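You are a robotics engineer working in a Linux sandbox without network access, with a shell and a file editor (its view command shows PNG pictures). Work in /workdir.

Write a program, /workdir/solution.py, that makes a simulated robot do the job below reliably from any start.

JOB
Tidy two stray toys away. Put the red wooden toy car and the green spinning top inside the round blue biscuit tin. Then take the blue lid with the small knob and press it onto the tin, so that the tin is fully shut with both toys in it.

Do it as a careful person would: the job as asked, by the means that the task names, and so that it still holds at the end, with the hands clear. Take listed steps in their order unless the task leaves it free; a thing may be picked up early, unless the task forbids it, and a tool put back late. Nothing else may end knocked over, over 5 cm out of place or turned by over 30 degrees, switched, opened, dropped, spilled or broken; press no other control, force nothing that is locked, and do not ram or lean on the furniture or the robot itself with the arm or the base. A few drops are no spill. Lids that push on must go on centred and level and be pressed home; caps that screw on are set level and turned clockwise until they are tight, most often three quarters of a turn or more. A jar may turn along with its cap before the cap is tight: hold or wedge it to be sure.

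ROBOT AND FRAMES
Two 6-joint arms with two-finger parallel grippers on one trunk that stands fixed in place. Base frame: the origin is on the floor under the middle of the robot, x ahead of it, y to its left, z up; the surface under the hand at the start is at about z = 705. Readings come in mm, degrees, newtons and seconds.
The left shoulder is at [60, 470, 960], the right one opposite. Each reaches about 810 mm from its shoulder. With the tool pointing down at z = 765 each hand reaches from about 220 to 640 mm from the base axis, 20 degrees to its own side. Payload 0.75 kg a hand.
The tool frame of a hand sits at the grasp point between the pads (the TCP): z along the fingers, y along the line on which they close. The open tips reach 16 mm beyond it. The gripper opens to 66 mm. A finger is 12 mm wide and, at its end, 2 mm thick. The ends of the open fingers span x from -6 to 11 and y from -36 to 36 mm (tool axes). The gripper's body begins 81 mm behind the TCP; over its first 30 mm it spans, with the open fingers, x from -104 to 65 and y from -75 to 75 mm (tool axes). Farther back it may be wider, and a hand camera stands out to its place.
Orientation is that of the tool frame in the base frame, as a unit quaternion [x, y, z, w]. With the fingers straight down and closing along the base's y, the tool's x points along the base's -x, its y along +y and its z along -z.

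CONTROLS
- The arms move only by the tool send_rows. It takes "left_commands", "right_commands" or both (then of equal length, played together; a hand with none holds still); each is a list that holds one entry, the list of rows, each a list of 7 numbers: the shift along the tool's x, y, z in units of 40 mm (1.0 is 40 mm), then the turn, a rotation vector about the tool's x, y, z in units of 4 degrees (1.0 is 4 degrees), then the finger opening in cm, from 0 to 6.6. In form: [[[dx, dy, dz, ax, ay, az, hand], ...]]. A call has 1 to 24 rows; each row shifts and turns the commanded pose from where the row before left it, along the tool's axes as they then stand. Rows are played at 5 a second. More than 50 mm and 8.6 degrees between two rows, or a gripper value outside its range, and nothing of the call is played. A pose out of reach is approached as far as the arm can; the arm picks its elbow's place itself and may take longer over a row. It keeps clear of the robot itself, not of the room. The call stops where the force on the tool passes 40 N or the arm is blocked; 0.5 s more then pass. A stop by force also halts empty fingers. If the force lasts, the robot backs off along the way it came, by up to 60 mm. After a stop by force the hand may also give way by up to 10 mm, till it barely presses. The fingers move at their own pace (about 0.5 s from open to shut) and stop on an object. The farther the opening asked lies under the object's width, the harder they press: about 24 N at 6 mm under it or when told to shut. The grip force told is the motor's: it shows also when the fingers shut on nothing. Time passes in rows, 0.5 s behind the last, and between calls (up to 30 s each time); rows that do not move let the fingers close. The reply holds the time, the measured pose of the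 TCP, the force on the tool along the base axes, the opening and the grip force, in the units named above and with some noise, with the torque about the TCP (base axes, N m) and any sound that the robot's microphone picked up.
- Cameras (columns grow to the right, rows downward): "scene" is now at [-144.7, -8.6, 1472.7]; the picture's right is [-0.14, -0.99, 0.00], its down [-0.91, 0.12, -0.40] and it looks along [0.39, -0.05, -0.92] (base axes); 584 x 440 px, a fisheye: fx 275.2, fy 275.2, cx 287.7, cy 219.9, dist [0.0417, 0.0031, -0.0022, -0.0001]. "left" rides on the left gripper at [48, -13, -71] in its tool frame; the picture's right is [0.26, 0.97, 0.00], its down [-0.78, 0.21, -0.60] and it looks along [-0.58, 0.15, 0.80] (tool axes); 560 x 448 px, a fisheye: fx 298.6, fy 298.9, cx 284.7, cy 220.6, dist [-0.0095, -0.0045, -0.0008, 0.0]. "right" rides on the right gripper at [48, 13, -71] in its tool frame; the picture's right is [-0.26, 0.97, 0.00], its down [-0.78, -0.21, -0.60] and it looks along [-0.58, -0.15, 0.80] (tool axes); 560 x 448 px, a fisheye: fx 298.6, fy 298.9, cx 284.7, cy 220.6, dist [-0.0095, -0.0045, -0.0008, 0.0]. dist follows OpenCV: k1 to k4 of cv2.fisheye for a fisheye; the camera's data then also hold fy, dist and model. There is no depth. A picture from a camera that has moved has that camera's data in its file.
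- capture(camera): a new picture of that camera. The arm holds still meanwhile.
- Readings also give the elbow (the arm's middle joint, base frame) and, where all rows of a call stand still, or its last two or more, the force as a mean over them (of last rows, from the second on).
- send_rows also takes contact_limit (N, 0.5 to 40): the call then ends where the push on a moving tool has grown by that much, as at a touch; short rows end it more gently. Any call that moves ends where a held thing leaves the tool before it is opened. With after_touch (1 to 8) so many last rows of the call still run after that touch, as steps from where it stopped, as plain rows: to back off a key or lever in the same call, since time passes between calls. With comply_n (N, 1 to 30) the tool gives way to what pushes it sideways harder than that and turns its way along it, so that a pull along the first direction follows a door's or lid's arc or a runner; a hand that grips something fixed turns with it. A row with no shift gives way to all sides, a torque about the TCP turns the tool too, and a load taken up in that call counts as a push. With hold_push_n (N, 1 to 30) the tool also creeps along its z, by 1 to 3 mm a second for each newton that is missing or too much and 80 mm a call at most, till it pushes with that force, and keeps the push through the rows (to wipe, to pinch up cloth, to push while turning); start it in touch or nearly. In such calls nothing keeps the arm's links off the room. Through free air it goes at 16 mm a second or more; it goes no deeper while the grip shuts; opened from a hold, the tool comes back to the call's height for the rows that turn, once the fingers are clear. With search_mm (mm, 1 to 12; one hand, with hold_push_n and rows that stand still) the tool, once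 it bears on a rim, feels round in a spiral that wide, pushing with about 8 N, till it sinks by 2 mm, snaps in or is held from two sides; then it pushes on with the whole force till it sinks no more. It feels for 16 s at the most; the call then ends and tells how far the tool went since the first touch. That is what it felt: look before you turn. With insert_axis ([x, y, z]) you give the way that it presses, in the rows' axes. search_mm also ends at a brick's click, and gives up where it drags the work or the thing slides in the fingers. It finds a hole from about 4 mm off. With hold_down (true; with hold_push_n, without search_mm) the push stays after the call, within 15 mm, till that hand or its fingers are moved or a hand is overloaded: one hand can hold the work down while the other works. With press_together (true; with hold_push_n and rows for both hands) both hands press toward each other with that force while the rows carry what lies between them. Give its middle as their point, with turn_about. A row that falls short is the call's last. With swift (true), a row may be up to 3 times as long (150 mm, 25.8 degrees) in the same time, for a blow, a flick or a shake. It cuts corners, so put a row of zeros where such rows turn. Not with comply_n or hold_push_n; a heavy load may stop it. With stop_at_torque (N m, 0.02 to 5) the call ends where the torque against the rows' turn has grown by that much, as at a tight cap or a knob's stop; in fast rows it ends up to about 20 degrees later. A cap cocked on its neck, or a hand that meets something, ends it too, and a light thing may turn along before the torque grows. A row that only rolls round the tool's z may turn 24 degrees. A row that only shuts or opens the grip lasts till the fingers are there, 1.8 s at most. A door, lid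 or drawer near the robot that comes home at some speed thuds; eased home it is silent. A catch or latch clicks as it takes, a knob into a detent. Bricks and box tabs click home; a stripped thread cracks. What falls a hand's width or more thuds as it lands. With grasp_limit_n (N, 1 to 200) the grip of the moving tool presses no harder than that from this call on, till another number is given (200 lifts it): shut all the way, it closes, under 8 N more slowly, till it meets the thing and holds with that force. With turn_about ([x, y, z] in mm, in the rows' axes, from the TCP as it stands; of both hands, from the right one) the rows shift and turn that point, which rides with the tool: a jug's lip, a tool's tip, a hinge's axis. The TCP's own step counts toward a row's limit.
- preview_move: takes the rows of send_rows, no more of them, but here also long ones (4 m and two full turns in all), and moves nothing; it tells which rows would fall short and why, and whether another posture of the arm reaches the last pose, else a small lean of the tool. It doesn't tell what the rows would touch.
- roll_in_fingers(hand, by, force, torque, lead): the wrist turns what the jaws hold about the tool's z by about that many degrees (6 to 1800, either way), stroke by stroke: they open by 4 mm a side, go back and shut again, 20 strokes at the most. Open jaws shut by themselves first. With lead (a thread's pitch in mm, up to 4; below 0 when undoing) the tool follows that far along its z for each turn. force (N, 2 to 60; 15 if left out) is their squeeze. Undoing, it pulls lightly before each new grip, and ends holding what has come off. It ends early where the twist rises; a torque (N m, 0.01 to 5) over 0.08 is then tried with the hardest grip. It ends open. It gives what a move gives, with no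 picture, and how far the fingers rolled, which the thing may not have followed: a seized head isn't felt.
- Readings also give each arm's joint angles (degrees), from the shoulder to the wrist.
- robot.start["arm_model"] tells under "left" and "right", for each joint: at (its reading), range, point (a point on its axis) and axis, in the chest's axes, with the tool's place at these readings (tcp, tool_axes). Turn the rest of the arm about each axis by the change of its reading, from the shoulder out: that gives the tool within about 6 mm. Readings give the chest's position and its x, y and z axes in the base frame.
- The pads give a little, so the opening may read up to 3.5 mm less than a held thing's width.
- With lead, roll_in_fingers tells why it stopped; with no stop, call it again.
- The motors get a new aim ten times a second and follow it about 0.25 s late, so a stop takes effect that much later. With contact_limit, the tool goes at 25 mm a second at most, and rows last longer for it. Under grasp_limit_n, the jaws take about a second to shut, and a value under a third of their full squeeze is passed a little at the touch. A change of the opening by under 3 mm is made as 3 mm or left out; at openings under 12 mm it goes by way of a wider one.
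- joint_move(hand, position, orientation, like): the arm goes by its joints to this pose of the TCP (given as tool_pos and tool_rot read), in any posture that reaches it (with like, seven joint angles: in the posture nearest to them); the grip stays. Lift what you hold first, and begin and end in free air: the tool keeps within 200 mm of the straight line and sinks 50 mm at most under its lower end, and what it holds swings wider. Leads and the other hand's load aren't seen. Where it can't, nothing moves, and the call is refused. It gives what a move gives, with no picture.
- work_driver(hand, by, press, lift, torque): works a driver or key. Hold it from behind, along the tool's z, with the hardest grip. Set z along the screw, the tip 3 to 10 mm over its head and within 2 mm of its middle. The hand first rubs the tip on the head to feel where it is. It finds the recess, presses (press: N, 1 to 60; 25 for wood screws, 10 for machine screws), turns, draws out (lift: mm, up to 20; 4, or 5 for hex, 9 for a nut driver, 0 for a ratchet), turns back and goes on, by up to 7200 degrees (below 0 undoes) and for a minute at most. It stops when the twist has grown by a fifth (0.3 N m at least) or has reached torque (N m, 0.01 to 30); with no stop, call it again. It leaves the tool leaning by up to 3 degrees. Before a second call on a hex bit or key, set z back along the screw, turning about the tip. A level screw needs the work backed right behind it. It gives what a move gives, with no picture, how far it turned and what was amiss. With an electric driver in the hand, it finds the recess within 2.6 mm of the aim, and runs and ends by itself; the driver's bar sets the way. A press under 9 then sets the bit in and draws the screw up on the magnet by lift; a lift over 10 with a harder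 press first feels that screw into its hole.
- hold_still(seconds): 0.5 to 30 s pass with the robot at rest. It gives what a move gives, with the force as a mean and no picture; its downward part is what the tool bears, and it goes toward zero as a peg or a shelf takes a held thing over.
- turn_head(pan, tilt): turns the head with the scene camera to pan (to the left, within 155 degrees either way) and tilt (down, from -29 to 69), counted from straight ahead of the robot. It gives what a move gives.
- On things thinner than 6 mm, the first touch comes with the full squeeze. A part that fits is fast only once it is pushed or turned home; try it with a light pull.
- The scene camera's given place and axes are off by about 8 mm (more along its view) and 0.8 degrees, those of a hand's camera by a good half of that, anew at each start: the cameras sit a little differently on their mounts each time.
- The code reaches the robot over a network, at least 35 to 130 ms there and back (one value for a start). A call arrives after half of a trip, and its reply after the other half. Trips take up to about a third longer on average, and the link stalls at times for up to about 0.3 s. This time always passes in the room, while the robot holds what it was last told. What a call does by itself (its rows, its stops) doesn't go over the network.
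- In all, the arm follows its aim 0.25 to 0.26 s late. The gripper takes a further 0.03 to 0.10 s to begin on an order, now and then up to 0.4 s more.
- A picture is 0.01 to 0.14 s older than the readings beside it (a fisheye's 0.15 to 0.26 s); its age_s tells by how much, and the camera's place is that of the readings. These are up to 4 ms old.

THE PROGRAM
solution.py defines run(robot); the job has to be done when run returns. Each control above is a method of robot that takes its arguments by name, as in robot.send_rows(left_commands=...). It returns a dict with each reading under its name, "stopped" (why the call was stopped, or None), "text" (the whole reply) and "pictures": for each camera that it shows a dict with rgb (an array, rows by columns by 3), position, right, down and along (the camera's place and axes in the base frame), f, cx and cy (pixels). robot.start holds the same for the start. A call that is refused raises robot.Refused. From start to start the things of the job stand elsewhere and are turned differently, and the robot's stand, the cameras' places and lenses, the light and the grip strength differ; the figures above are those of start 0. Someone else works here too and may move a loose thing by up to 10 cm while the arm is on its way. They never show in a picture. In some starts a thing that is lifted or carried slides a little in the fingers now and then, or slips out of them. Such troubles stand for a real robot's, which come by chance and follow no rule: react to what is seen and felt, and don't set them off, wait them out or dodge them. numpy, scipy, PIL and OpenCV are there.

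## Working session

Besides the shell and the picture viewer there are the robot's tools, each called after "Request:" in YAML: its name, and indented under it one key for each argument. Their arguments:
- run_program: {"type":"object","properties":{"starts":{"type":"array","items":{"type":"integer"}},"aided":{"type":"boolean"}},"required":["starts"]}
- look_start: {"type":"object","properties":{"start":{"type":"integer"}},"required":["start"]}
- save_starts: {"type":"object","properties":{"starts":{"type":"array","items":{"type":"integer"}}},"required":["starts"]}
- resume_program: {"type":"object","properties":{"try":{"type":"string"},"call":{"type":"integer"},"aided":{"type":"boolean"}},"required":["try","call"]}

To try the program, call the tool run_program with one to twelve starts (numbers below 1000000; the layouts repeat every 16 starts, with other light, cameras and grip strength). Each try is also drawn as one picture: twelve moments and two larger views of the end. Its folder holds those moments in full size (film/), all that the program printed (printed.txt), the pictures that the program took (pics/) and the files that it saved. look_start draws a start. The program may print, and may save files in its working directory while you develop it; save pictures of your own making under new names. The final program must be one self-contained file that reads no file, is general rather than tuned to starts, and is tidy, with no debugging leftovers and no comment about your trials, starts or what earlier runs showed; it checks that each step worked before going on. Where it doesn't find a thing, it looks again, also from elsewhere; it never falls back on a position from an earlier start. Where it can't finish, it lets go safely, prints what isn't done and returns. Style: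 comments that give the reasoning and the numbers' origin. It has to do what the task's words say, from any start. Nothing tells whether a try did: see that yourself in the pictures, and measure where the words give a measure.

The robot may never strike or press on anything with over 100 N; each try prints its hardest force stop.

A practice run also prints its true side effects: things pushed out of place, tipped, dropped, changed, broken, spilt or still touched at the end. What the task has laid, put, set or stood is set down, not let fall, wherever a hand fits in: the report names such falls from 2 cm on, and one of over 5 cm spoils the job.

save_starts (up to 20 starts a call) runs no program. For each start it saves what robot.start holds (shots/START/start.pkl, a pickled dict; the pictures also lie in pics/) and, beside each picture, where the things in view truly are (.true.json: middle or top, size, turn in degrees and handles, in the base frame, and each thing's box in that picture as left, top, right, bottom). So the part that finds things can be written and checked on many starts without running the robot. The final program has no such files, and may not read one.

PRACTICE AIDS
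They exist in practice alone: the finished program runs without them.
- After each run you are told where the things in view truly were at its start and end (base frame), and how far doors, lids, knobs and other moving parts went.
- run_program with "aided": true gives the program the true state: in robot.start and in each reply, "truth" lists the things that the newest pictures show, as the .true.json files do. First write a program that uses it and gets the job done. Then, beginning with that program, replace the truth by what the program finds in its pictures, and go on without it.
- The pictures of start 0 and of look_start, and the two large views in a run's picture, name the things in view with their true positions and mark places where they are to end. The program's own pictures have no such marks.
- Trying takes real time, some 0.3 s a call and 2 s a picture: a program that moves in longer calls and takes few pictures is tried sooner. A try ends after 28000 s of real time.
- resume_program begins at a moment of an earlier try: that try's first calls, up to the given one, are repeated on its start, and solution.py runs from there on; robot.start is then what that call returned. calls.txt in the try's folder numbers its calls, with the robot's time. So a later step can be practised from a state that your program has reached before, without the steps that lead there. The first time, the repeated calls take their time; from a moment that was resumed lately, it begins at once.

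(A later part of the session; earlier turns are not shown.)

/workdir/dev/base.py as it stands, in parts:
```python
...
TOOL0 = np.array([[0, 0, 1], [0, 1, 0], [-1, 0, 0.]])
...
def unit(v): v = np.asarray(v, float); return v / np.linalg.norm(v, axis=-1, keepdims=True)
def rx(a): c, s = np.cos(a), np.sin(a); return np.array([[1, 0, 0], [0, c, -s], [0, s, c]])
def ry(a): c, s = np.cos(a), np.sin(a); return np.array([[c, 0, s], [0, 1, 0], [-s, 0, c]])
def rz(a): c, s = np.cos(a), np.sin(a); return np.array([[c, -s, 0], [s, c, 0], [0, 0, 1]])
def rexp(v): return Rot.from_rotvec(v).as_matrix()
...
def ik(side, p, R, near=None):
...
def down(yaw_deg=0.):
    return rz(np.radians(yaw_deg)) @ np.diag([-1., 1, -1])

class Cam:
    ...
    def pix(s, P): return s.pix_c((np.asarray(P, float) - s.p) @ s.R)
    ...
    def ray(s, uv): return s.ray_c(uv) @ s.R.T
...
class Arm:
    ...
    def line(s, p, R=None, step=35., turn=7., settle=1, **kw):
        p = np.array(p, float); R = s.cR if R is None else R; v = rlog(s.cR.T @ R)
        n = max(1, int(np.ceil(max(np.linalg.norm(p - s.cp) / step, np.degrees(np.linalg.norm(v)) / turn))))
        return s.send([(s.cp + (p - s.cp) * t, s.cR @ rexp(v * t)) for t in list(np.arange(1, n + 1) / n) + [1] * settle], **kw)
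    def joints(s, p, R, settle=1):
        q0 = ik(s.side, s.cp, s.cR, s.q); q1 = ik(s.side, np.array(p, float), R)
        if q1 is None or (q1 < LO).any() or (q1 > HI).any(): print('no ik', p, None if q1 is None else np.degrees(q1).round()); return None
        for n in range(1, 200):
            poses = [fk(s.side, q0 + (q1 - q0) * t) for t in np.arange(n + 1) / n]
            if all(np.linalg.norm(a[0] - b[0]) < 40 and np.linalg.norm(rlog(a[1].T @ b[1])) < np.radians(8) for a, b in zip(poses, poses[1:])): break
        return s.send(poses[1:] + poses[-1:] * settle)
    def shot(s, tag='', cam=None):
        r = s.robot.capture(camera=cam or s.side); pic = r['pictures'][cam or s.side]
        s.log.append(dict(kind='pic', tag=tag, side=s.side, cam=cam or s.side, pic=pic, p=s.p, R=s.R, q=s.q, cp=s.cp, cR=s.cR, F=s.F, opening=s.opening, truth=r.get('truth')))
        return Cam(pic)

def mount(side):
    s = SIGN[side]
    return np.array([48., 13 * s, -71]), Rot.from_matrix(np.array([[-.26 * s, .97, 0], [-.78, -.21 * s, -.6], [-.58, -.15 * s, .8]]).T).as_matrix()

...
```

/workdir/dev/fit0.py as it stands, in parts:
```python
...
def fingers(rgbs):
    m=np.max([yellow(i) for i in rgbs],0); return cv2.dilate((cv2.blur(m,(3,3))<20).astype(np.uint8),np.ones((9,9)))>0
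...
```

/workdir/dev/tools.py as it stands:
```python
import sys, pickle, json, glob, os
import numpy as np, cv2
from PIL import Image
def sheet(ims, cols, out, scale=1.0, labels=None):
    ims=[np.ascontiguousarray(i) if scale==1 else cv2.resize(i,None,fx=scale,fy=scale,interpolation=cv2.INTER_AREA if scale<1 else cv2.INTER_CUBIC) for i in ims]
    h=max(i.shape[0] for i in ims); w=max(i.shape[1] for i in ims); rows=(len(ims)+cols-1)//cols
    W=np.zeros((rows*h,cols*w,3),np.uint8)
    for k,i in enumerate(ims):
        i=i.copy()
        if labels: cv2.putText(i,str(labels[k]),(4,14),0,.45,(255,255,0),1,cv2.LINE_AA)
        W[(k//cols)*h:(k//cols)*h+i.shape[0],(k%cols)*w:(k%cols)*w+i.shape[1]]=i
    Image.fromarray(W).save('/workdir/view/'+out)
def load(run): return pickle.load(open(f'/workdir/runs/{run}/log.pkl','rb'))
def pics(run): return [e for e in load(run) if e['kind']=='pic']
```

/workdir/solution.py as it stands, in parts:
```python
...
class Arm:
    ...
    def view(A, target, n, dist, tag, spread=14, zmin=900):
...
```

View /workdir/view/a.png

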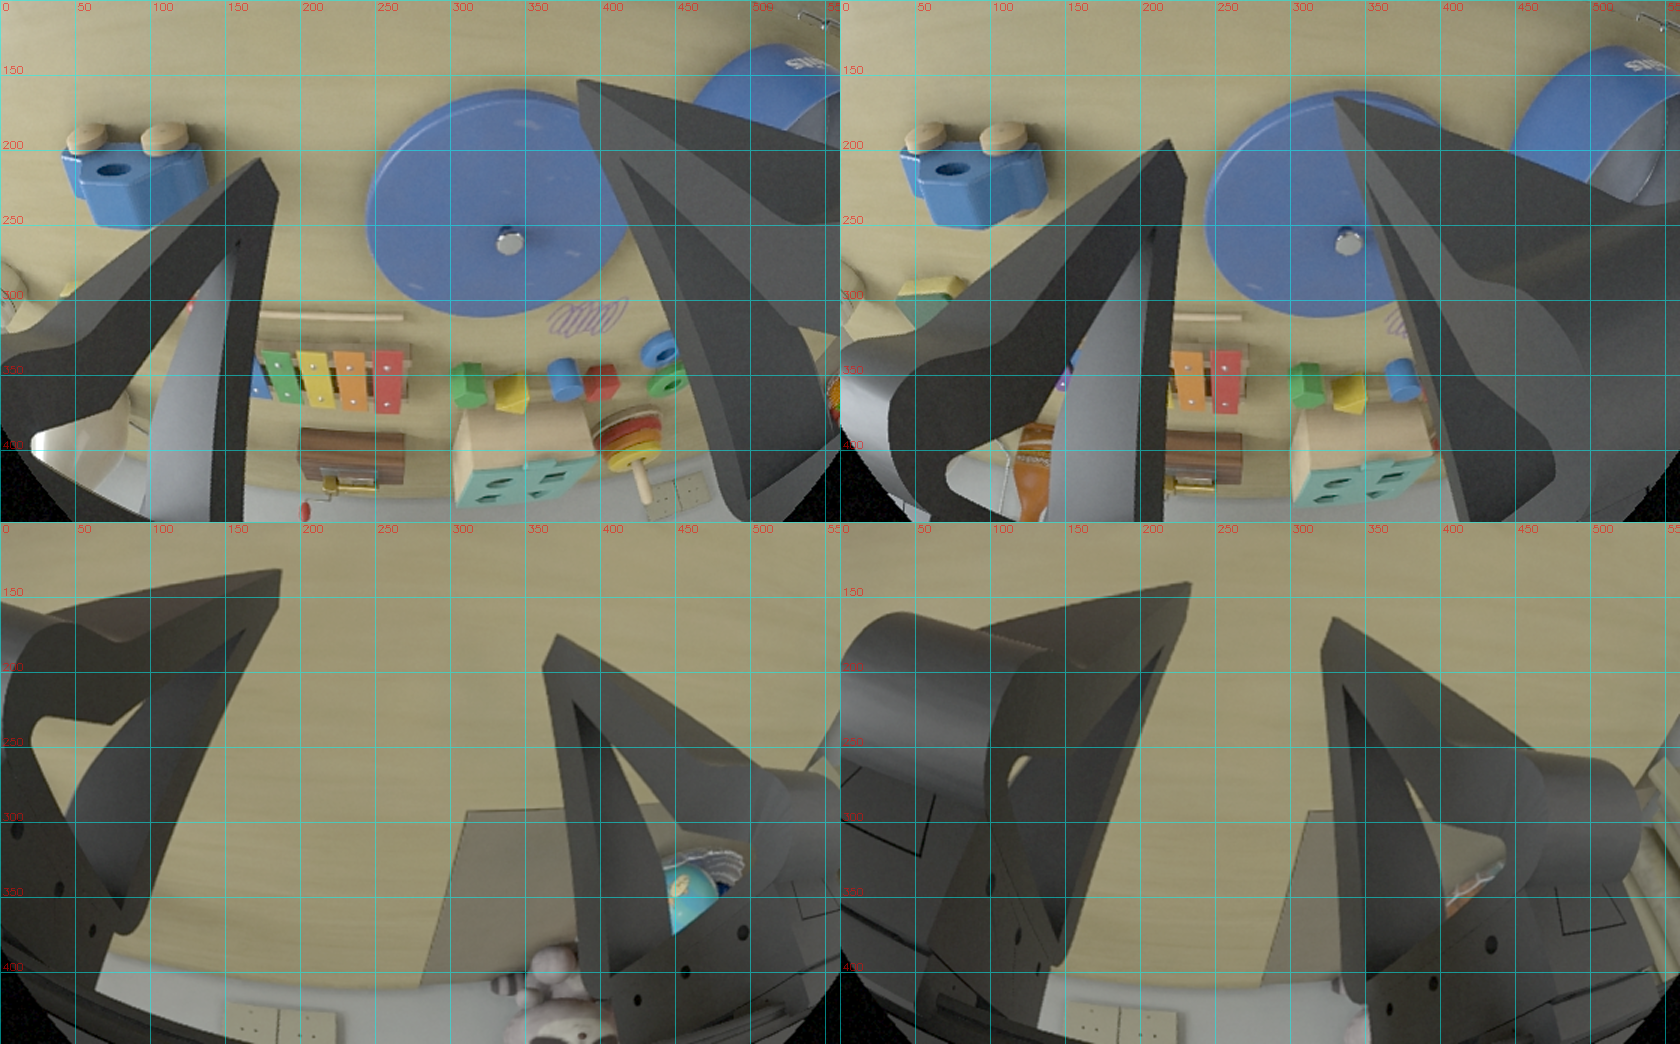

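```bash
cd /workdir/dev; python3 - <<'E'
from calib import *
Z=pickle.load(open('Z.pkl','rb'))
P=[e for e in pics('005_start10') if e['tag']=='fing']
# hand-picked points: (picture, finger sign, pixel)
e66,e33,r66,r33=P[5],P[7],P[0],P[2]
pts={'b':[(e66,-1,(188,131)),(e66,1,(371,174)),(e33,-1,(234,140)),(e33,1,(329,163)),(r66,-1,(174,205)),(r66,1,(385,153)),(r33,-1,(220,193)),(r33,1,(330,165))],
     'a':[(e66,-1,(186,157)),(e66,1,(361,196)),(e33,-1,(231,165)),(e33,1,(320,187)),(r66,-1,(186,228)),(r66,1,(387,181)),(r33,-1,(231,218))]}
lines={'c':[(e66,-1,(96,360)),(e66,1,(386,400)),(e33,-1,(154,385)),(e33,1,(336,410)),(r66,-1,(162,420)),(r66,1,(478,430)),(r33,-1,(216,430)),(r33,1,(411,430))],
       'd':[(e66,-1,(50,157)),(e66,1,(500,258)),(e33,-1,(110,167)),(e33,1,(455,247)),(r66,-1,(40,303)),(r66,1,(550,196)),(r33,-1,(80,300)),(r33,1,(510,229))]}
def cam(e,m):
    c=Cam(e['pic']); c.p=e['R'].T@(c.p-e['p'])+m[:3]; c.R=rexp(np.radians(m[3:]))@e['R'].T@c.R; return c
def res(z):
    m={'left':z[:6],'right':z[6:12]}; a,b,c,d,ee=z[12:17]; out=[]
    F=lambda e,s,X:np.array([X[0],s*(e['opening']/2+X[1]),X[2]])
    for k,X in (('a',[a,0,16]),('b',[b,0,16])):
        for e,s,u in pts[k]: out+=list(cam(e,m[e['side']]).pix(F(e,s,X))-u)
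    for k,(X,Y) in (('c',([a,0,16],[c,0,-50])),('d',([b,2,16],[d,ee,-30]))):
        for e,s,u in lines[k]:
            C=cam(e,m[e['side']]); n=unit(np.cross(F(e,s,X)-C.p,F(e,s,Y)-C.p)); out.append(300*n@C.ray(u))
    return np.r_[out,z[:3]/5,z[3:6]/.45,z[6:9]/5,z[9:12]/.45,(a+b-5)]
s=least_squares(res,np.r_[np.zeros(12),-3.5,8.5,-10,20,20]); print(s.x.round(1),s.fun.round(1))
E
```

```text
[ -1.6   6.7  -6.6   1.4  -0.4   0.9  -2.6  -3.   10.7  -2.3   0.3  -0.6
  -2.3   7.3 -11.2  18.6  15.3] [ -1.   -0.1   0.6   1.1  -1.6   0.1   0.1  -1.3   0.2   0.9   0.3   0.9
   1.1  -2.   -0.5   1.1   0.4   1.2  -0.2   0.2  -0.5  -0.6  -0.2   0.4
  -0.1   0.8   1.3  -2.3   0.2  -1.2  -3.2   5.3  10.   -9.5  -4.8   7.7
   6.3 -11.6  -2.2  -0.1  -0.6  -0.3   1.4  -0.1   1.    0.   -0.3   1.3
  -1.3   3.1  -0.8   1.9  -0.5  -0.6   2.1  -5.1   0.6  -1.3   0.1]
```

```bash
cd /workdir/dev; cat > fing0.py <<'E'
from calib import *
P=[e for e in pics('005_start10') if e['tag']=='fing']
e66,e33,r66,r33=P[5],P[7],P[0],P[2]
pts={'b':[(e66,-1,(188,131)),(e66,1,(371,174)),(e33,-1,(234,140)),(e33,1,(329,163)),(r66,-1,(174,205)),(r66,1,(385,153)),(r33,-1,(220,193)),(r33,1,(330,165))],
     'a':[(e66,-1,(186,157)),(e66,1,(361,196)),(e33,-1,(231,165)),(e33,1,(320,187)),(r66,-1,(186,228)),(r66,1,(387,181)),(r33,-1,(231,218))]}
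lines={'c':[(e66,-1,(96,360)),(e66,1,(386,400)),(e33,-1,(154,385)),(e33,1,(336,410)),(r66,-1,(162,420)),(r66,1,(478,430)),(r33,-1,(216,430)),(r33,1,(411,430))],
       'd':[(e66,-1,(50,157)),(e66,1,(500,258)),(e33,-1,(110,167)),(e33,1,(455,247)),(r66,-1,(40,303)),(r66,1,(550,196)),(r33,-1,(80,300)),(r33,1,(510,229))]}
def cam(e,m):
    c=Cam(e['pic']); c.p=e['R'].T@(c.p-e['p'])+m[:3]; c.R=rexp(np.radians(m[3:]))@e['R'].T@c.R; return c
def res(z):
    m={'left':z[:6],'right':z[6:12]}; a,b,c,d,ee,cy,y0,za,t=z[12:21]; out=[]
    F=lambda e,s,X:np.array([X[0],s*(e['opening']/2+X[1]),X[2]])
    for k,X in (('a',[a,y0,16+za]),('b',[b,y0,16-za])):
        for e,s,u in pts[k]: out+=list(cam(e,m[e['side']]).pix(F(e,s,X))-u)
    for k,(X,Y) in (('c',([a,y0,16+za],[c,cy,-50])),('d',([b,t,16-za],[d,ee,-30]))):
        for e,s,u in lines[k]:
            C=cam(e,m[e['side']]); n=unit(np.cross(F(e,s,X)-C.p,F(e,s,Y)-C.p)); out.append(300*n@C.ray(u))
    return np.r_[out,z[:3]/5,z[3:6]/.45,z[6:9]/5,z[9:12]/.45,(a+b-5)/3]
s=least_squares(res,np.r_[np.zeros(12),-3.5,8.5,-10,20,20,0,0,0,2]); print(s.x.round(1),s.fun.round(1))
E
python3 fing0.py
```

```text
[ -1.1   3.5  -8.   -0.   -0.2   0.2  -2.1   1.2  10.6  -0.2   0.2   0.5
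  -2.1   7.7 -25.3  16.9  21.4   6.6   0.4   0.1   7.4] [-0.5 -0.  -0.   0.5 -1.4 -0.   0.7 -1.5  0.7  0.6  0.5  1.5 -0.1 -1.7
  0.2  1.1 -0.1  1.   0.3  0.2  0.4 -0.5 -0.3  0.6 -0.4  1.  -0.5 -1.7
 -0.7 -0.8  1.   0.5 -0.2 -0.5  1.3  2.9 -0.1 -1.3 -0.3 -1.4 -0.7  0.9
  1.4 -1.4 -2.5 -0.3 -0.2  0.7 -1.6 -0.  -0.4  0.5 -0.4  0.2  2.1 -0.5
  0.4  1.1  0.2]
```

```bash
cd /workdir
cat > dev/exp5.py <<'E'

def tool(heading, pitch, roll=0):
    return rz(np.radians(heading)) @ ry(np.radians(pitch)) @ rx(np.radians(roll)) @ TOOL0
def aim(side, target, R, dist, up=-.38):
    m, Rc = mount(side); return target - R @ Rc @ unit([0, up, 1]) * dist - R @ m
TCP = np.array([420., 130, 900]); RR = tool(59, 0)
def left_pose(dist=300):
    want = -RR[:, 0] * -1 * np.cos(np.radians(25)) - RR[:, 1] * np.sin(np.radians(25))
    m, Rc = mount('left'); d = Rc @ unit([0, -.47, 1])
    R = tool(-31, 80); v = R @ d; ax = np.cross(v, want); R = rexp(unit(ax) * np.arcsin(np.linalg.norm(ax))) @ R
    return aim('left', TCP - 55 * RR[:, 2], R, dist, -.47), R
def run(robot):
    log = []
    L, Rr = Arm(robot, 'left', log), Arm(robot, 'right', log)
    try:
        L.joints([250, 480, 1100], down(0))
        Rr.joints([380, -90, 950], tool(50, 90)); Rr.line([400, -60, 930], tool(50, 0)); Rr.line(TCP, RR, settle=2)
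        L.joints(*left_pose(), settle=2)
        for roll in (25, 115, 25, -65, -155):
            Rr.line(Rr.cp, tool(59, 0, roll), settle=2); L.shot('hand'); log[-1]['other'] = (Rr.p, Rr.R)
    finally:
        pickle.dump(log, open('log.pkl', 'wb'))
E
cat dev/base.py dev/exp5.py > solution.py; python3 -c "
from solution import *
p,R=left_pose(); print(p,np.degrees(ik('left',p,R)).round(), np.degrees(ik('right',TCP,RR)).round())
m,Rc=mount('left'); C=p+R@m
for roll in (25,115,-65,-155): print((tool(59,0,roll).T@(C-TCP)).round())
"
```

```text
[ 342.33610582  123.04131391 1113.90862079] [52.  9. 69. -2. 88. 20.] [  59.   52.   79. -180.   41.  180.]
[-193.  230.  -55.]
[230. 193. -55.]
[-230. -193.  -55.]
[ 193. -230.  -55.]
```

```bash
cd /workdir; sed -i 's/for roll in (25, 115, 25, -65, -155)/for roll in (-25, -115, -25, 65, 155)/' dev/exp5.py; cat dev/base.py dev/exp5.py > solution.py
```

```text
(no output)
```

Request:
run_program:
  starts: [3]

```text
start 3: the program ran to its end; ended at 32 s after 15 calls; force stops 0; side effects: none; picture: runs/006_start3/film.png
truly, at the start (base frame, mm): toy car middle [455.0, 175.0, 736.0], turned -8.0 degrees; biscuit tin middle [330.0, -130.0, 747.0], turned -90.0 degrees; spinning top middle [520.0, -12.0, 728.0], turned 119.0 degrees; rear wheels of the red toy car middle [419.0, 180.0, 721.0], turned to 0.0 degrees (shut 0.0, open 360.0); front wheels of the red toy car middle [491.0, 170.0, 721.0], turned to 0.0 degrees (shut 0.0, open 360.0); lid middle [400.0, -350.0, 722.0], turned -90.0 degrees
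truly, at the end (base frame, mm): toy car middle [455.0, 175.0, 736.0], turned -8.0 degrees; biscuit tin middle [330.0, -130.0, 747.0], turned -90.0 degrees; spinning top middle [520.0, -12.0, 728.0], turned 119.0 degrees; rear wheels of the red toy car middle [419.0, 180.0, 721.0], turned to 0.0 degrees (shut 0.0, open 360.0); front wheels of the red toy car middle [491.0, 170.0, 721.0], turned to 0.0 degrees (shut 0.0, open 360.0); blue stacking ring middle [585.0, -120.0, 714.0], turned -90.0 degrees; green stacking ring middle [665.0, -65.0, 714.0], turned -90.0 degrees; red cube block middle [630.0, -190.0, 721.0], turned -90.0 degrees
truly, parts that move: rear wheels of the red toy car turns from 0 (shut) to 360 (open) degrees: 0 at the start, 0 to 0 on the way, 0 at the end; front wheels of the red toy car turns from 0 (shut) to 360 (open) degrees: 0 at the start, 0 to 0 on the way, 0 at the end; left birch drawer slides from 0 (shut) to 304 (open) mm: 0 at the start, 0 to 0 on the way, 0 at the end; middle birch drawer slides from 0 (shut) to 304 (open) mm: 0 at the start, 0 to 0 on the way, 0 at the end; shape sorter lid turns from 0 (shut) to 115 (open) degrees: -0 at the start, -0 to -0 on the way, -0 at the end
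```

```bash
cd /workdir; python3 - <<'E'
import sys; sys.path.insert(0,'dev')
from tools import *
from base import *
P=pics('006_start3')
out=[]
for e in [P[0],P[1],P[3],P[4]]:
    p,R=e['other']; c=Cam(e['pic'])
    v=R.T@(c.p-p); print(v.round())
    ax=1 if abs(v[0])>abs(v[1]) else 0
    a,z=np.meshgrid(np.arange(-130,130,.4),np.arange(-190,40,.4))
    X=np.zeros(a.shape+(3,)); X[...,ax]=a; X[...,2]=z
    uv=c.pix(p+X@R.T).astype(np.float32)
    im=cv2.remap(c.rgb,uv[...,0],uv[...,1],cv2.INTER_CUBIC); im=(255*(im/255.)**.6).astype(np.uint8); ov=im.copy()
    for g in range(-120,130,20): cv2.line(ov,(int((g+130)/.4),0),(int((g+130)/.4),999),(0,255,255) if g==0 else (255,80,80),1)
    for g in range(-180,40,20): cv2.line(ov,(0,int((g+190)/.4)),(999,int((g+190)/.4)),(0,255,255) if g==0 else (255,80,80),1)
    out.append(cv2.addWeighted(im,.4,ov,.6,0))
sheet(out,2,'a.png')
E
```

```text
[-306.    1.  -54.]
[   0. -306.  -54.]
[ -1. 307. -56.]
[306.   2. -54.]
```

View /workdir/view/a.png

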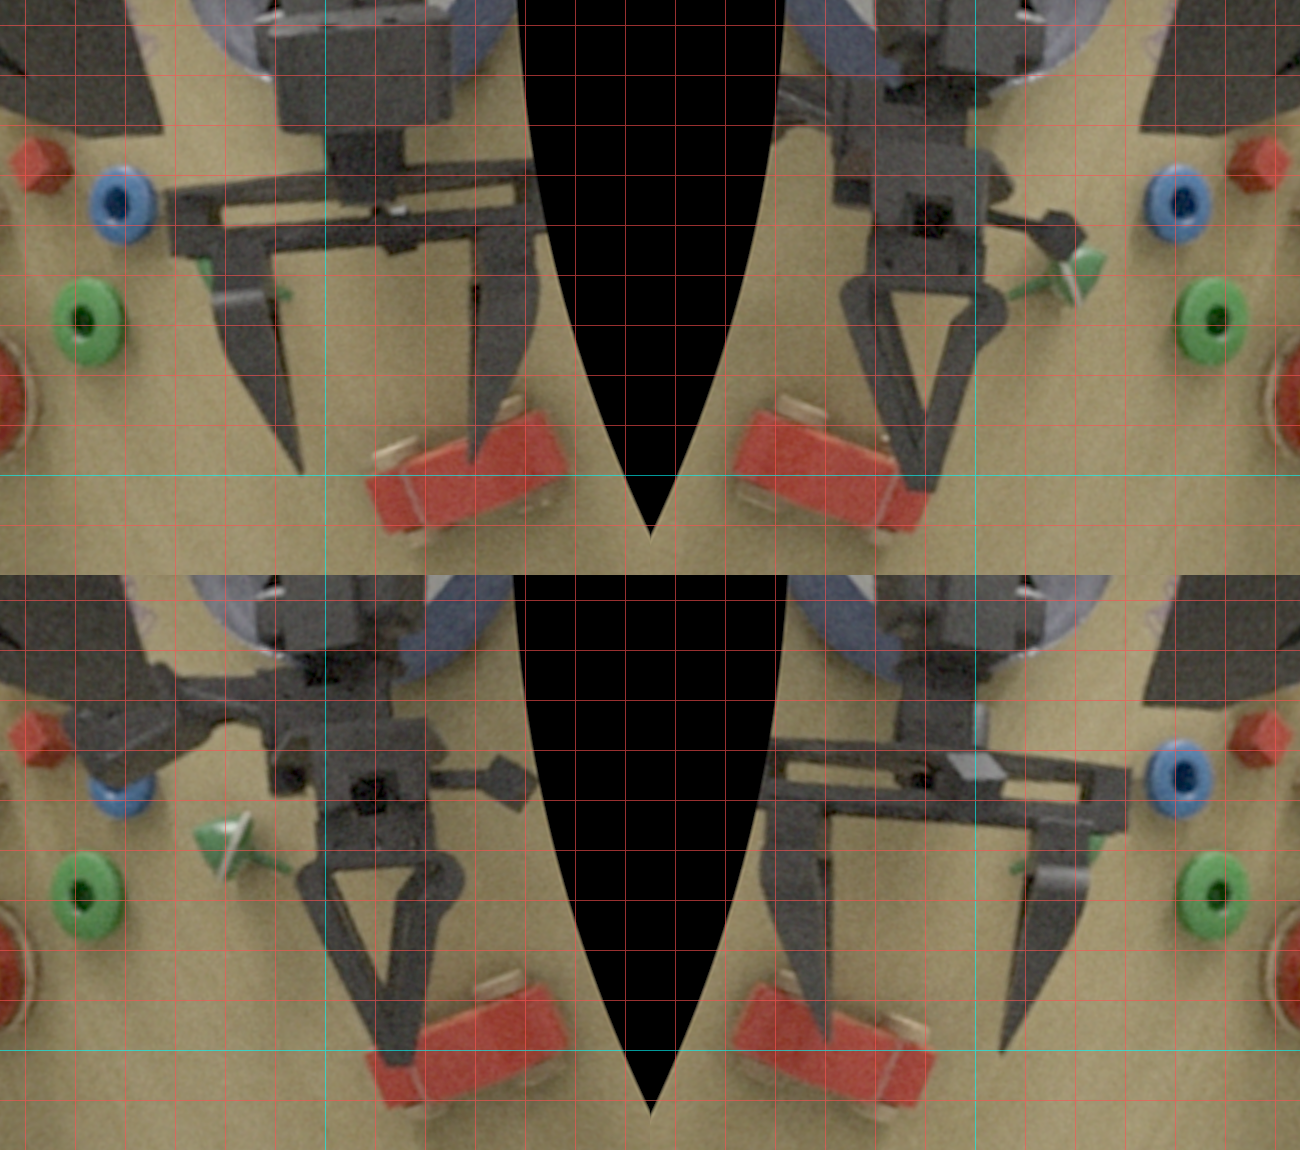

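```bash
cd /workdir
mkdir -p src; cat > src/p1_geom.py <<'E'
"""Put the red toy car and the green spinning top into the biscuit tin and press its lid on.

The arms' readings are off by degrees, so the program first calibrates them on the tin, the lid
and its own fingers. Each thing is then found by fitting a model of its outline to a picture, and
is measured again from close by just before it is taken. The lid is steered onto the tin while the
other hand's camera watches both. Lengths are in mm, angles in radians, forces in N.
"""
import cv2
import numpy as np
from scipy.ndimage import gaussian_filter1d, map_coordinates
from scipy.spatial.transform import Rotation

DEG = np.pi / 180
UP = np.array([0., 0., 1.])
TABLE = 705.                    # height of the table top, from the task


# ---------------------------------------------------------------- geometry

def unit(v):
    v = np.asarray(v, float)
    return v / np.maximum(np.linalg.norm(v, axis=-1, keepdims=True), 1e-12)


def rot_x(a):
    c, s = np.cos(a), np.sin(a)
    return np.array([[1, 0, 0], [0, c, -s], [0, s, c]])


def rot_y(a):
    c, s = np.cos(a), np.sin(a)
    return np.array([[c, 0, s], [0, 1, 0], [-s, 0, c]])


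def rot_z(a):
    c, s = np.cos(a), np.sin(a)
    return np.array([[c, -s, 0], [s, c, 0], [0, 0, 1]])


def rot_exp(vector):
    return cv2.Rodrigues(np.array(vector, float))[0]


def rot_log(R):
    return Rotation.from_matrix(R).as_rotvec()


def bearing(v):
    return np.arctan2(v[1], v[0])


def heading(angle):
    return np.array([np.cos(angle), np.sin(angle), 0.])


def flat_distance(a, b):
    return np.linalg.norm((np.asarray(a) - b)[..., :2], axis=-1)


class Pose:
    """A frame: its origin p and its axes, the columns of R."""

    def __init__(self, p=(0, 0, 0), R=np.eye(3)):
        self.p, self.R = np.array(p, float), np.array(R, float)

    def __matmul__(self, other):
        return Pose(self.p + self.R @ other.p, self.R @ other.R)

    def inverse(self):
        return Pose(-self.p @ self.R, self.R.T)

    def to_world(self, X):
        return np.asarray(X, float) @ self.R.T + self.p

    def to_local(self, X):
        return (np.asarray(X, float) - self.p) @ self.R

    def moved(self, shift, turn=(0, 0, 0)):
        """Shifted, and turned about its own origin, both in the outer frame's axes."""
        return Pose(self.p + shift, rot_exp(turn) @ self.R)

    def toward(self, other, part):
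        return self.moved(part * (other.p - self.p), part * rot_log(other.R @ self.R.T))

    def angle_to(self, other):
        return np.linalg.norm(rot_log(other.R @ self.R.T))


def robust_solve(residuals, x, prior, noise, outlier, rounds=3):
    """Gauss-Newton with Cauchy weights on the residuals and a zero-mean Gaussian prior on x."""
    x = np.array(x, float)
    for _ in range(rounds):
        r = residuals(x)
        J = np.array([(residuals(x + d) - r) / 1e-4 for d in 1e-4 * np.eye(len(x))]).T
        w = 1 / (1 + (r / outlier) ** 2) / noise ** 2
        x -= np.linalg.solve(J.T @ (J * w[:, None]) + np.diag(prior ** -2.),
                             J.T @ (w * r) + x * prior ** -2.)
    return x


# ---------------------------------------------------------------- arm kinematics
# Link lengths and joint ranges are those of robot.start["arm_model"], without its fixed third
# joint. The left arm mirrors the right one.

MIRROR = {'right': 1, 'left': -1}
UPPER_ARM, UPPER_SKEW = np.hypot(300, 60), np.arctan2(60, 300)
FOREARM, WRIST_TO_TCP = 300., 199.7
JOINT_LOW = np.array([-175, -104, 2, -175, -105, -175]) * DEG
JOINT_HIGH = np.array([175, 70, 178, 175, 126, 175]) * DEG
TOOL_AXES = np.array([[0., 0, 1], [0, 1, 0], [-1, 0, 0]])   # of a hand that points ahead


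def shoulder(side):
    return np.array([60., -470. * MIRROR[side], 960.])


def forward(side, q):
    """The tool's pose at the joint angles q."""
    m, rise = MIRROR[side], q[1] + UPPER_SKEW
    base = rot_z(m * q[0])
    forearm = base @ rot_y(q[1] + q[2] - np.pi / 2)
    elbow = shoulder(side) + base @ [UPPER_ARM * np.sin(rise), 0, UPPER_ARM * np.cos(rise)]
    R = forearm @ rot_x(m * q[3]) @ rot_y(q[4]) @ rot_x(m * q[5]) @ TOOL_AXES
    return Pose(elbow + FOREARM * forearm[:, 0] + WRIST_TO_TCP * R[:, 2], R)


def inverse(side, tool):
    """Joint angles for a tool pose, elbow up and wrist bent down; the elbow straight if too far."""
    m = MIRROR[side]
    wrist = tool.p - WRIST_TO_TCP * tool.R[:, 2] - shoulder(side)
    cos_bend = (wrist @ wrist - UPPER_ARM ** 2 - FOREARM ** 2) / (2 * UPPER_ARM * FOREARM)
    bend = np.arccos(np.clip(cos_bend, -1, 1))
    rise = (np.arctan2(np.hypot(*wrist[:2]), wrist[2])
            - np.arctan2(FOREARM * np.sin(bend), UPPER_ARM + FOREARM * np.cos(bend)))
    M = (rot_z(bearing(wrist)) @ rot_y(rise + bend - np.pi / 2)).T @ tool.R @ TOOL_AXES.T
    return np.array([m * bearing(wrist), rise - UPPER_SKEW, bend + UPPER_SKEW,
                     m * np.arctan2(M[1, 0], -M[2, 0]), np.arccos(np.clip(M[0, 0], -1, 1)),
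                     m * np.arctan2(M[0, 1], M[0, 2])])


def tool_axes(azimuth, lean=0., roll=0.):
    """A hand that points down, its fingertips swung out toward the azimuth by lean."""
    return rot_z(azimuth) @ rot_y(np.pi / 2 - lean) @ rot_x(roll) @ TOOL_AXES
E
cat > src/p2_vision.py <<'E'


# ---------------------------------------------------------------- models of the things
# All sizes were measured in calibrated close-up pictures.

TIN_RADIUS, TIN_HEIGHT = 97.6, 83.5
LID_RADIUS, LID_SKIRT = 99.2, 13.5
# The car's side outline (x toward its nose, z up), the half width of its body, and its wheels.
CAR_PROFILE = np.array([(-61, 10), (61, 10), (61, 31), (30, 38), (16, 61), (-28, 61), (-44, 38),
                        (-61, 33)], float)
CAR_HALF_WIDTH, WHEEL_X, WHEEL_RADIUS, WHEEL_OUTSIDE = 20., 36., 16., 31.
# The top's two green parts as (radius, distance along its axis from the middle of the white band).
TOP_CONE = np.array([(24.8, 1.7), (22, 7), (15, 16), (7, 24), (0, 29)], float)
TOP_STEM = np.array([(0, -43), (4, -43), (4, -11), (24.8, -1.7)], float)
TOP_RADIUS, TOP_TILT, TOP_HEIGHT = 25., 31 * DEG, 22.3
# Sections through a finger: z, least and greatest x, thickness from its pad outward (tool axes).
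FINGER = np.array([(-81, -24, 24, 31), (-54, -30, 31, 31), (-39, -24, 25, 28), (-24, -18, 18, 22),
                   (-4, -11, 14, 12), (16, -4, 9, 3)], float)
# Three straight edges of a finger that its hand's camera sees in outline, and the way out of it.
FINGER_EDGES = [((-2.1, .4, 16), (7.7, .4, 16), (0, -1, 1)),
                ((-2.1, .4, 16), (-25.3, 6.6, -50), (-1, -1, 0)),
                ((7.7, 7.4, 16), (16.9, 21.4, -30), (1, 1, 0))]


class Shape:
    """A solid as samples of its edges, in rows of point, tangent, two face normals and way out.

    An edge is in outline where just one of its faces is turned to the eye. solid(X) tells what
    fills the points X: 0 nothing, 1 the thing's own tint, 2 another colour. rests are the poses,
    over the surface under it, in which the thing can lie.
    """

    def __init__(self, tint, edges, solid=None, rests=(Pose(),)):
        self.tint, self.edges, self.solid, self.rests = tint, np.vstack(edges), solid, rests
        points = self.edges[:, :3]
        self.middle = (points.min(0) + points.max(0)) / 2
        self.radius = np.linalg.norm(points - self.middle, axis=1).max()

    def outline(self, eye):
        sight = eye - self.edges[:, :3]
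        first, second = ((sight * self.edges[:, k:k + 3]).sum(1) > 0 for k in (6, 9))
        return self.edges[first != second]


def straight_edge(a, b, first, second, out, step=3.):
    a, b = np.array(a, float), np.array(b, float)
    count = max(1, round(np.linalg.norm(b - a) / step))
    return np.array([[*(a + (b - a) * (k + .5) / count), *unit(b - a), *first, *second, *out]
                     for k in range(count)])


def turned_edges(profile, around):
    """Edges of a body of revolution about z. An end off the axis is a border of its paint."""
    angle = np.arange(around) * 2 * np.pi / around
    half = np.pi / around

    def ring(v, shift=0.):
        return np.c_[v[0] * np.cos(angle + shift), v[0] * np.sin(angle + shift), 0 * angle + v[1]]

    profile = np.array(profile, float)
    along = unit(np.diff(profile, axis=0))
    normal = np.c_[along[:, 1], -along[:, 0]]
    tangent, rows = ring((1, 0), np.pi / 2), []
    for k, (a, b) in enumerate(zip(profile, profile[1:])):
        if k and along[k] @ normal[k - 1] < 0:      # only convex corners can be in outline
            rows.append(np.hstack([ring(a), tangent, ring(normal[k - 1]), ring(normal[k]),
                                   ring(normal[k - 1] + normal[k])]))
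        count = max(1, round(np.linalg.norm(b - a) / 3)) if a[1] != b[1] else 0
        for j in range(count):
            rows.append(np.hstack([ring(a + (b - a) * (j + .5) / count), ring(along[k]),
                                   ring(normal[k], -half), ring(normal[k], half), ring(normal[k])]))
    for k, way in ((0, -1), (-1, 1)):
        if profile[k, 0] > 0:
            rows.append(np.hstack([ring(profile[k]), tangent, ring(normal[k]), 0 * tangent,
                                   ring(way * along[k])]))
    return rows


def tin_shape():
    def solid(X):
        r = np.hypot(X[..., 0], X[..., 1])
        return (r < TIN_RADIUS - 1) & (r > TIN_RADIUS - 6) & (X[..., 2] < TIN_HEIGHT - 1)
    profile = [(0, 0), (TIN_RADIUS, 0), (TIN_RADIUS, TIN_HEIGHT), (0, TIN_HEIGHT)]
    return Shape('blue', turned_edges(profile, 160), solid)


def lid_shape():
    def solid(X):
        return ((np.hypot(X[..., 0], X[..., 1]) < LID_RADIUS - 1)
                & (abs(X[..., 2] - LID_SKIRT / 2) < LID_SKIRT / 2 - 1))
    profile = [(0, 0), (LID_RADIUS, 0), (LID_RADIUS, LID_SKIRT), (0, LID_SKIRT)]
    return Shape('blue', turned_edges(profile, 160), solid)


def car_shape():
    corners = np.insert(CAR_PROFILE, 1, 0, axis=1)
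    along = unit(np.roll(corners, -1, 0) - corners)
    normal = np.c_[along[:, 2], along[:, 1], -along[:, 0]]
    across, rows = np.array([0., 1, 0]), []
    for k, a in enumerate(corners):
        b = corners[(k + 1) % len(corners)]
        for side in (across, -across):
            rows.append(straight_edge(a + CAR_HALF_WIDTH * side, b + CAR_HALF_WIDTH * side,
                                      normal[k], side, normal[k] + side))
        if along[k] @ normal[k - 1] < 0:
            rows.append(straight_edge(a - CAR_HALF_WIDTH * across, a + CAR_HALF_WIDTH * across,
                                      normal[k - 1], normal[k], normal[k - 1] + normal[k]))
    roof = CAR_PROFILE[:1:-1]

    def solid(X):
        x, y, z = X[..., 0], abs(X[..., 1]), X[..., 2]
        body = ((y < CAR_HALF_WIDTH) & (z > CAR_PROFILE[0, 1])
                & (z < np.interp(x, roof[:, 0], roof[:, 1], left=-1, right=-1)))
        wheel = ((y < WHEEL_OUTSIDE) & (y > CAR_HALF_WIDTH)
                 & (np.hypot(abs(x) - WHEEL_X, z - WHEEL_RADIUS) < WHEEL_RADIUS))
        return body + 2 * wheel
    rests = (Pose(), Pose((0, 0, WHEEL_OUTSIDE), rot_x(90 * DEG)),
             Pose((0, 0, WHEEL_OUTSIDE), rot_x(-90 * DEG)),
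             Pose((0, 0, CAR_PROFILE[:, 1].max()), rot_x(180 * DEG)))
    return Shape('red', rows, solid, rests)


def top_shape():
    profile = np.vstack([TOP_STEM[1:], TOP_CONE])

    def solid(X):
        z = X[..., 2]
        inside = np.hypot(X[..., 0], X[..., 1]) < np.interp(z, profile[:, 1], profile[:, 0], 0, 0)
        return inside * (1 + (abs(z) < TOP_CONE[0, 1]))
    # It lies on its rim and its stem, or on the flank of its cone.
    rests = (Pose((0, 0, TOP_HEIGHT), rot_y(TOP_TILT - 90 * DEG)),
             Pose((0, 0, 21), rot_y(-130 * DEG)))
    return Shape('green', turned_edges(TOP_CONE, 48) + turned_edges(TOP_STEM, 48), solid, rests)


def fingers_shape(opening):
    rows = []
    for sign in (1, -1):
        for a, b, out in FINGER_EDGES:
            a, b, out = (np.array(v) * (1, sign, 1) for v in (a, b, out))
            pad = (0, sign * opening / 2, 0)
            rows.append(straight_edge(a + pad, b + pad, (1, 0, 0), (0, 0, 0), out, 1.5))

    def solid(X):       # grown by 3 mm: it masks what the fingers may hide
        x, y, z = X[..., 0], abs(X[..., 1]) - opening / 2, X[..., 2]
        low, high, thick = (np.interp(z, FINGER[:, 0], FINGER[:, k]) for k in (1, 2, 3))
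        return (z < 19) & (x > low - 3) & (x < high + 3) & (y > -3) & (y < thick + 3)
    return Shape('blue', rows, solid)


TIN, LID, CAR, TOP = tin_shape(), lid_shape(), car_shape(), top_shape()


class Thing:
    """A shape at a pose; score (0 to 1) is the part of its outline that a picture bore out."""

    def __init__(self, shape, pose, score=0.):
        self.shape, self.pose, self.score = shape, pose, score

    @property
    def p(self):
        return self.pose.p

    @property
    def middle(self):
        return self.pose.to_world(self.shape.middle)

    def solid(self, X):
        return self.shape.solid(self.pose.to_local(X))


# ---------------------------------------------------------------- pictures

class View:
    """A picture with its camera, and its colours as they compare with those of the table."""

    def __init__(self, picture, side=None, tool=None, q=None, opening=None):
        self.side, self.tool, self.q = side, tool, q
        self.told = Pose(picture['position'], Rotation.from_matrix(
            np.array([picture['right'], picture['down'], picture['along']], float).T).as_matrix())
        self.focal = np.array([picture['f'], picture.get('fy', picture['f'])])
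        self.centre = np.array([picture['cx'], picture['cy']])
        self.lens = np.r_[picture.get('dist', np.zeros(4))[::-1], 1]
        self.fingers = Thing(fingers_shape(opening), tool) if side else None
        self.correct(np.zeros(12))

        # Light and colour cast vary, so all colours are divided by that of the yellowish wood.
        rgb = np.asarray(picture['rgb'], np.float32)
        r, g, b = rgb.transpose(2, 0, 1)
        wood = (b < .8 * g) & (r > .85 * g) & (r < 1.5 * g) & (g > 25)
        r, g, b = (rgb / (np.median(rgb[wood], axis=0) if wood.any() else (150, 130, 70))
                   ).transpose(2, 0, 1)
        # Each tint is nought on wood in any shade; red and green are nought on grey and white too.
        red = .86 * r - g + .14 * b
        self.tints = {'red': red, 'green': -red, 'blue': b - g}
        self.light = cv2.blur((r + g) / 2, (3, 3))
        self.hues = {k: cv2.blur(v, (3, 3)) / (self.light + .1) for k, v in self.tints.items()}
        self.wood = ((abs(self.hues['red']) < .2) & (self.hues['blue'] < .25) & (self.light > .15))

    def correct(self, errors):
        """Set the camera where it truly is, given six joint offsets and its error on the mount."""
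        shift, turn = errors[6:9], errors[9:] * DEG
        if self.side is None:
            self.camera = self.told.moved(shift, turn)
            return
        read, true = forward(self.side, self.q), forward(self.side, self.q + errors[:6] * DEG)
        self.fingers.pose = Pose(self.tool.p + true.p - read.p, true.R @ read.R.T @ self.tool.R)
        self.camera = self.fingers.pose @ (self.tool.inverse() @ self.told).moved(shift, turn)

    def pixels(self, X):
        local = self.camera.to_local(X)
        across = np.maximum(np.hypot(local[..., 0], local[..., 1]), 1e-9)
        angle = np.arctan2(across, local[..., 2])
        stretch = angle * np.polyval(self.lens, angle ** 2) / across
        return local[..., :2] * stretch[..., None] * self.focal + self.centre

    def rays(self, uv):
        m = (np.asarray(uv, float) - self.centre) / self.focal
        angle = bent = np.maximum(np.linalg.norm(m, axis=-1, keepdims=True), 1e-9)
        for _ in range(6):
            angle = bent / np.polyval(self.lens, angle ** 2)
        return np.concatenate([m * np.sin(angle) / bent, np.cos(angle)], -1) @ self.camera.R.T

    def at_height(self, uv, z):
        ray = self.rays(uv)
        return self.camera.p + ray * (z - self.camera.p[2]) / np.minimum(ray[..., 2:], -1e-3)

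    def in_frame(self, uv):
        """Inside the picture and short of the fisheye's black corners."""
        size = np.array(self.light.shape[::-1])
        return (((uv > 2) & (uv < size - 3)).all(-1)
                & (np.linalg.norm(uv - size / 2, axis=-1) < .55 * size[0]))

    @staticmethod
    def sample(image, uv):
        return map_coordinates(image, [uv[..., 1], uv[..., 0]], np.float32, order=1, mode='nearest')

    def visible(self, X, others=()):
        """Whether the points X are in the picture, and not behind the fingers or other things."""
        seen = self.in_frame(self.pixels(X))
        back = unit(self.camera.p - X)[:, None]
        for thing in others:
            seen &= ~thing.solid(X[:, None] + back * np.arange(8, 260, 4.)[:, None]).any(1)
        if self.fingers:
            near = self.camera.p - back * np.arange(15, 130, 3.)[:, None]
            seen &= ~self.fingers.solid(near).any(1)
        return seen


# ---------------------------------------------------------------- fitting outlines

def find_edges(view, thing, reach, others=()):
    """Look across the thing's expected outline, reach pixels each way, for its true edge.

    Gives the outline's points (thing's frame), the edge pixels found, the outline's normals in
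    the picture and the number of points that should have been visible.
    """
    edges = thing.shape.outline(thing.pose.to_local(view.camera.p))
    X = thing.pose.to_world(edges[:, :3])
    tangent, out = edges[:, 3:6] @ thing.pose.R.T, edges[:, 12:] @ thing.pose.R.T
    if thing is view.fingers:
        seen = view.in_frame(view.pixels(X))
    else:
        seen = view.visible(X + .7 * unit(out), [thing, *others])
    points, X, tangent, out = edges[seen, :3], X[seen], tangent[seen], out[seen]
    uv = view.pixels(X)
    along = unit(view.pixels(X + .1 * tangent) - uv)
    normal = np.c_[along[:, 1], -along[:, 0]]
    normal *= np.sign(((view.pixels(X + .1 * out) - uv) * normal).sum(1))[:, None]

    tint = thing.shape.tint
    offsets = np.arange(-reach - 3, reach + 3.1, .5)
    line = uv[:, None] + normal[:, None] * offsets[:, None]
    profile = sum(view.sample(view.tints[tint], line + k * along[:, None]) for k in (-1, 0, 1)) / 3
    drop = -gaussian_filter1d(profile, 2, axis=1, order=1)
    inner, outer = (view.sample(view.hues[tint], line + k * normal[:, None]) for k in (-2.5, 2.5))
    # Blue counts only against the table; red and green count against anything else.
    plausible = (inner > .25) & (outer < (.3 if tint == 'blue' else .6 * inner))
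    merit = drop * plausible / (1 + (offsets / reach) ** 2)
    merit[:, 1:-1] *= (drop[:, 1:-1] >= drop[:, :-2]) & (drop[:, 1:-1] >= drop[:, 2:])
    row, peak = np.arange(len(uv)), 6 + merit[:, 6:-6].argmax(1)
    before, best, after = (drop[row, peak + k] for k in (-1, 0, 1))
    fine = np.clip(.5 * (after - before) / np.maximum(2 * best - before - after, 1e-9), -1, 1)
    found = uv + normal * (offsets[peak] + .5 * fine)[:, None]
    good = (merit[row, peak] > .004) & view.in_frame(found)
    return points[good], found[good], normal[good], len(uv)


def misses(view, pose, edges):
    """How far, in pixels, the outline at this pose lies outside the edges that were found."""
    points, found, normal, _ = edges
    return ((view.pixels(pose.to_world(points)) - found) * normal).sum(1)


# How far a thing may be from where it was expected: x, y, z in mm, then turns in degrees.
RESTING = np.array([40, 40, 2, .5, .5, 40])     # on its surface, seen by a calibrated camera
ROUGH = np.array([40, 40, 12, 3, 3, 40])        # the same before the calibration


def fit(views, thing, slack=RESTING, reaches=(10, 6, 3, 2), others=()):
    """The thing moved so that its outline lies on the edges in these views."""
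    def placed(x):
        return Thing(thing.shape, thing.pose.moved(x[:3], x[3:] * DEG))

    def residuals(x):
        pose = placed(x).pose
        return np.concatenate([misses(v, pose, e) for v, e in zip(views, edges)])

    x = np.zeros(6)
    for reach in reaches:
        edges = [find_edges(v, placed(x), reach, others) for v in views]
        x = robust_solve(residuals, x, slack, 1., reach / 4, 2)
    result = placed(x)
    result.score = (abs(residuals(x)) < 1.5).sum() / max(sum(e[3] for e in edges), 40)
    return result
E
cat > dev/dv.py <<'E'
# dev helpers on top of the real source
import sys; sys.path.insert(0,'/workdir/dev')
from tools import *
for _f in sorted(glob.glob('/workdir/src/p*.py')): exec(compile(open(_f).read(),_f,'exec'))
def mkview(e):
    if e['cam']=='scene': return View(e['pic'])
    return View(e['pic'],e['side'],Pose(e['p'],e['R']),e['q'],e['opening'])
def startviews(s):
    d=pickle.load(open(f'/workdir/shots/{s}/start.pkl','rb')); V={'scene':View(d['pictures']['scene'])}
    for side in MIRROR:
        V[side]=View(d['pictures'][side],side,Pose(d[side+'_tool_pos'],Rotation.from_quat(d[side+'_tool_rot']).as_matrix()),np.delete(d[side+'_joint angles'],2)*DEG,d[side+'_opening'])
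    for k in V: V[k].rgb=d['pictures'][k]['rgb']
    T=[t for c in V for t in json.load(open(f'/workdir/shots/{s}/pics/000_{c}.true.json'))['things']]
    return V,T
def tr(T,name): return [t for t in T if t['name']==name and not (name=='toy car' and t['centre'][1]<-450)][0]
def truething(T,name):
    t=tr(T,name); sh={'toy car':CAR,'spinning top':TOP,'lid':LID,'biscuit tin':TIN}[name]
    return Thing(sh,Pose([*t['centre'][:2],TABLE],rot_z(t['yaw']*DEG))@sh.rests[0])
def draw(view,rgb,things,crop=None,scale=1,others=(),reach=2):
    im=cv2.resize(rgb,None,fx=scale,fy=scale,interpolation=cv2.INTER_CUBIC) if scale!=1 else rgb.copy()
    for t in things:
        e=t.shape.outline(t.pose.to_local(view.camera.p)); X=t.pose.to_world(e[:,:3])
        if t is not view.fingers: X=X[view.visible(X+.7*unit(e[:,12:]@t.pose.R.T),[t,*others])]
        for u in (view.pixels(X)+.5)*scale-.5: cv2.circle(im,(int(round(u[0])),int(round(u[1]))),1 if scale>1 else 0,(255,0,255),-1)
        for u in (find_edges(view,t,reach,others)[1]+.5)*scale-.5: cv2.circle(im,(int(round(u[0])),int(round(u[1]))),1 if scale>1 else 0,(0,255,255),-1)
    if crop is not None:
        c=((view.pixels(crop[0])+.5)*scale).astype(int); h=int(crop[1]*scale); im=np.pad(im,((h,h),(h,h),(0,0))); c=np.clip(c,0,[im.shape[1]-2*h,im.shape[0]-2*h]); im=im[c[1]:c[1]+2*h,c[0]:c[0]+2*h]
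    return im
E
cd dev; cat > dims1.py <<'E'
from dv import *
import time
# bundle: finger edge dims + tin/lid dims + per-run calibrations, from truth-known runs
runs=['003_start2','003_start8','005_start10']; D=[]
PRI=np.array([.3,.5,.7,2,2,2,6,6,8,.45,.45,.45])
Z={}
for run in runs:
    P=pics(run); T=[t for e in P for t in e['truth']]
    for side in MIRROR:
        es=[e for e in P if e['side']==side and e['tag'] in('cal','fing','half')]; vs=[mkview(e) for e in es]
        things=[truething(T,'biscuit tin'),truething(T,'lid')]; z=np.zeros(12); t0=time.time()
        for reach in (30,30,20,10,5,3,2):
            E=[]
            for v,e in zip(vs,es):
                v.correct(z); E.append([(t,find_edges(v,t,reach,[o for o in things if o is not t])) for t in [v.fingers]+(things if e['tag']=='cal' else [])])
            def res(z):
                out=[]
                for v,ee in zip(vs,E):
                    v.correct(z); out+=[misses(v,t.pose,e) for t,e in ee]
                return np.concatenate(out)
            z=robust_solve(res,z,PRI,2.,reach/4,2)
        res(z); Z[run,side]=z
        print(run,side,z.round(2),'fing',np.median(abs(np.concatenate([misses(v,ee[0][0].pose,ee[0][1]) for v,ee in zip(vs,E)]))).round(2),'all',np.median(abs(res(z))).round(2),round(time.time()-t0,1))
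        D.append(draw(vs[1],es[1]['pic']['rgb'],things+[vs[1].fingers]))
pickle.dump(Z,open('Z.pkl','wb')); sheet(D,3,'a.png')
E
python3 dims1.py
```

```text
003_start2 right [ 0.31  0.9  -0.59 -0.98 -0.5  -0.69 -2.04  1.36  1.29 -0.53 -0.8  -0.17] fing 0.77 all 0.49 2.0
003_start2 left [ 0.    0.32 -0.36 -0.69  0.81  0.91  4.9  -2.15 -8.61  0.05 -0.17 -1.2 ] fing 1.04 all 0.37 1.6
003_start8 right [ 0.22  0.24  0.3   1.34 -2.17 -1.02 -1.24  0.19 -0.29 -0.25 -0.27 -0.25] fing 0.92 all 0.44 2.9
003_start8 left [-2.400e-01  1.400e-01  2.300e-01 -9.000e-02  2.000e-01 -2.140e+00
 -2.370e+00  4.100e+00  1.329e+01 -2.000e-01 -6.000e-02 -1.000e-02] fing 0.77 all 0.34 1.5
005_start10 right [-1.23  0.28 -0.62  3.05  1.44 -1.96 -1.49  0.38 12.83 -0.35  0.17 -0.16] fing 1.15 all 0.39 1.3
005_start10 left [ 1.11  0.46 -0.49 -4.6   1.09 -6.22 -1.19  1.72 -0.72 -0.12 -0.19 -1.32] fing 1.02 all 0.42 1.3
```

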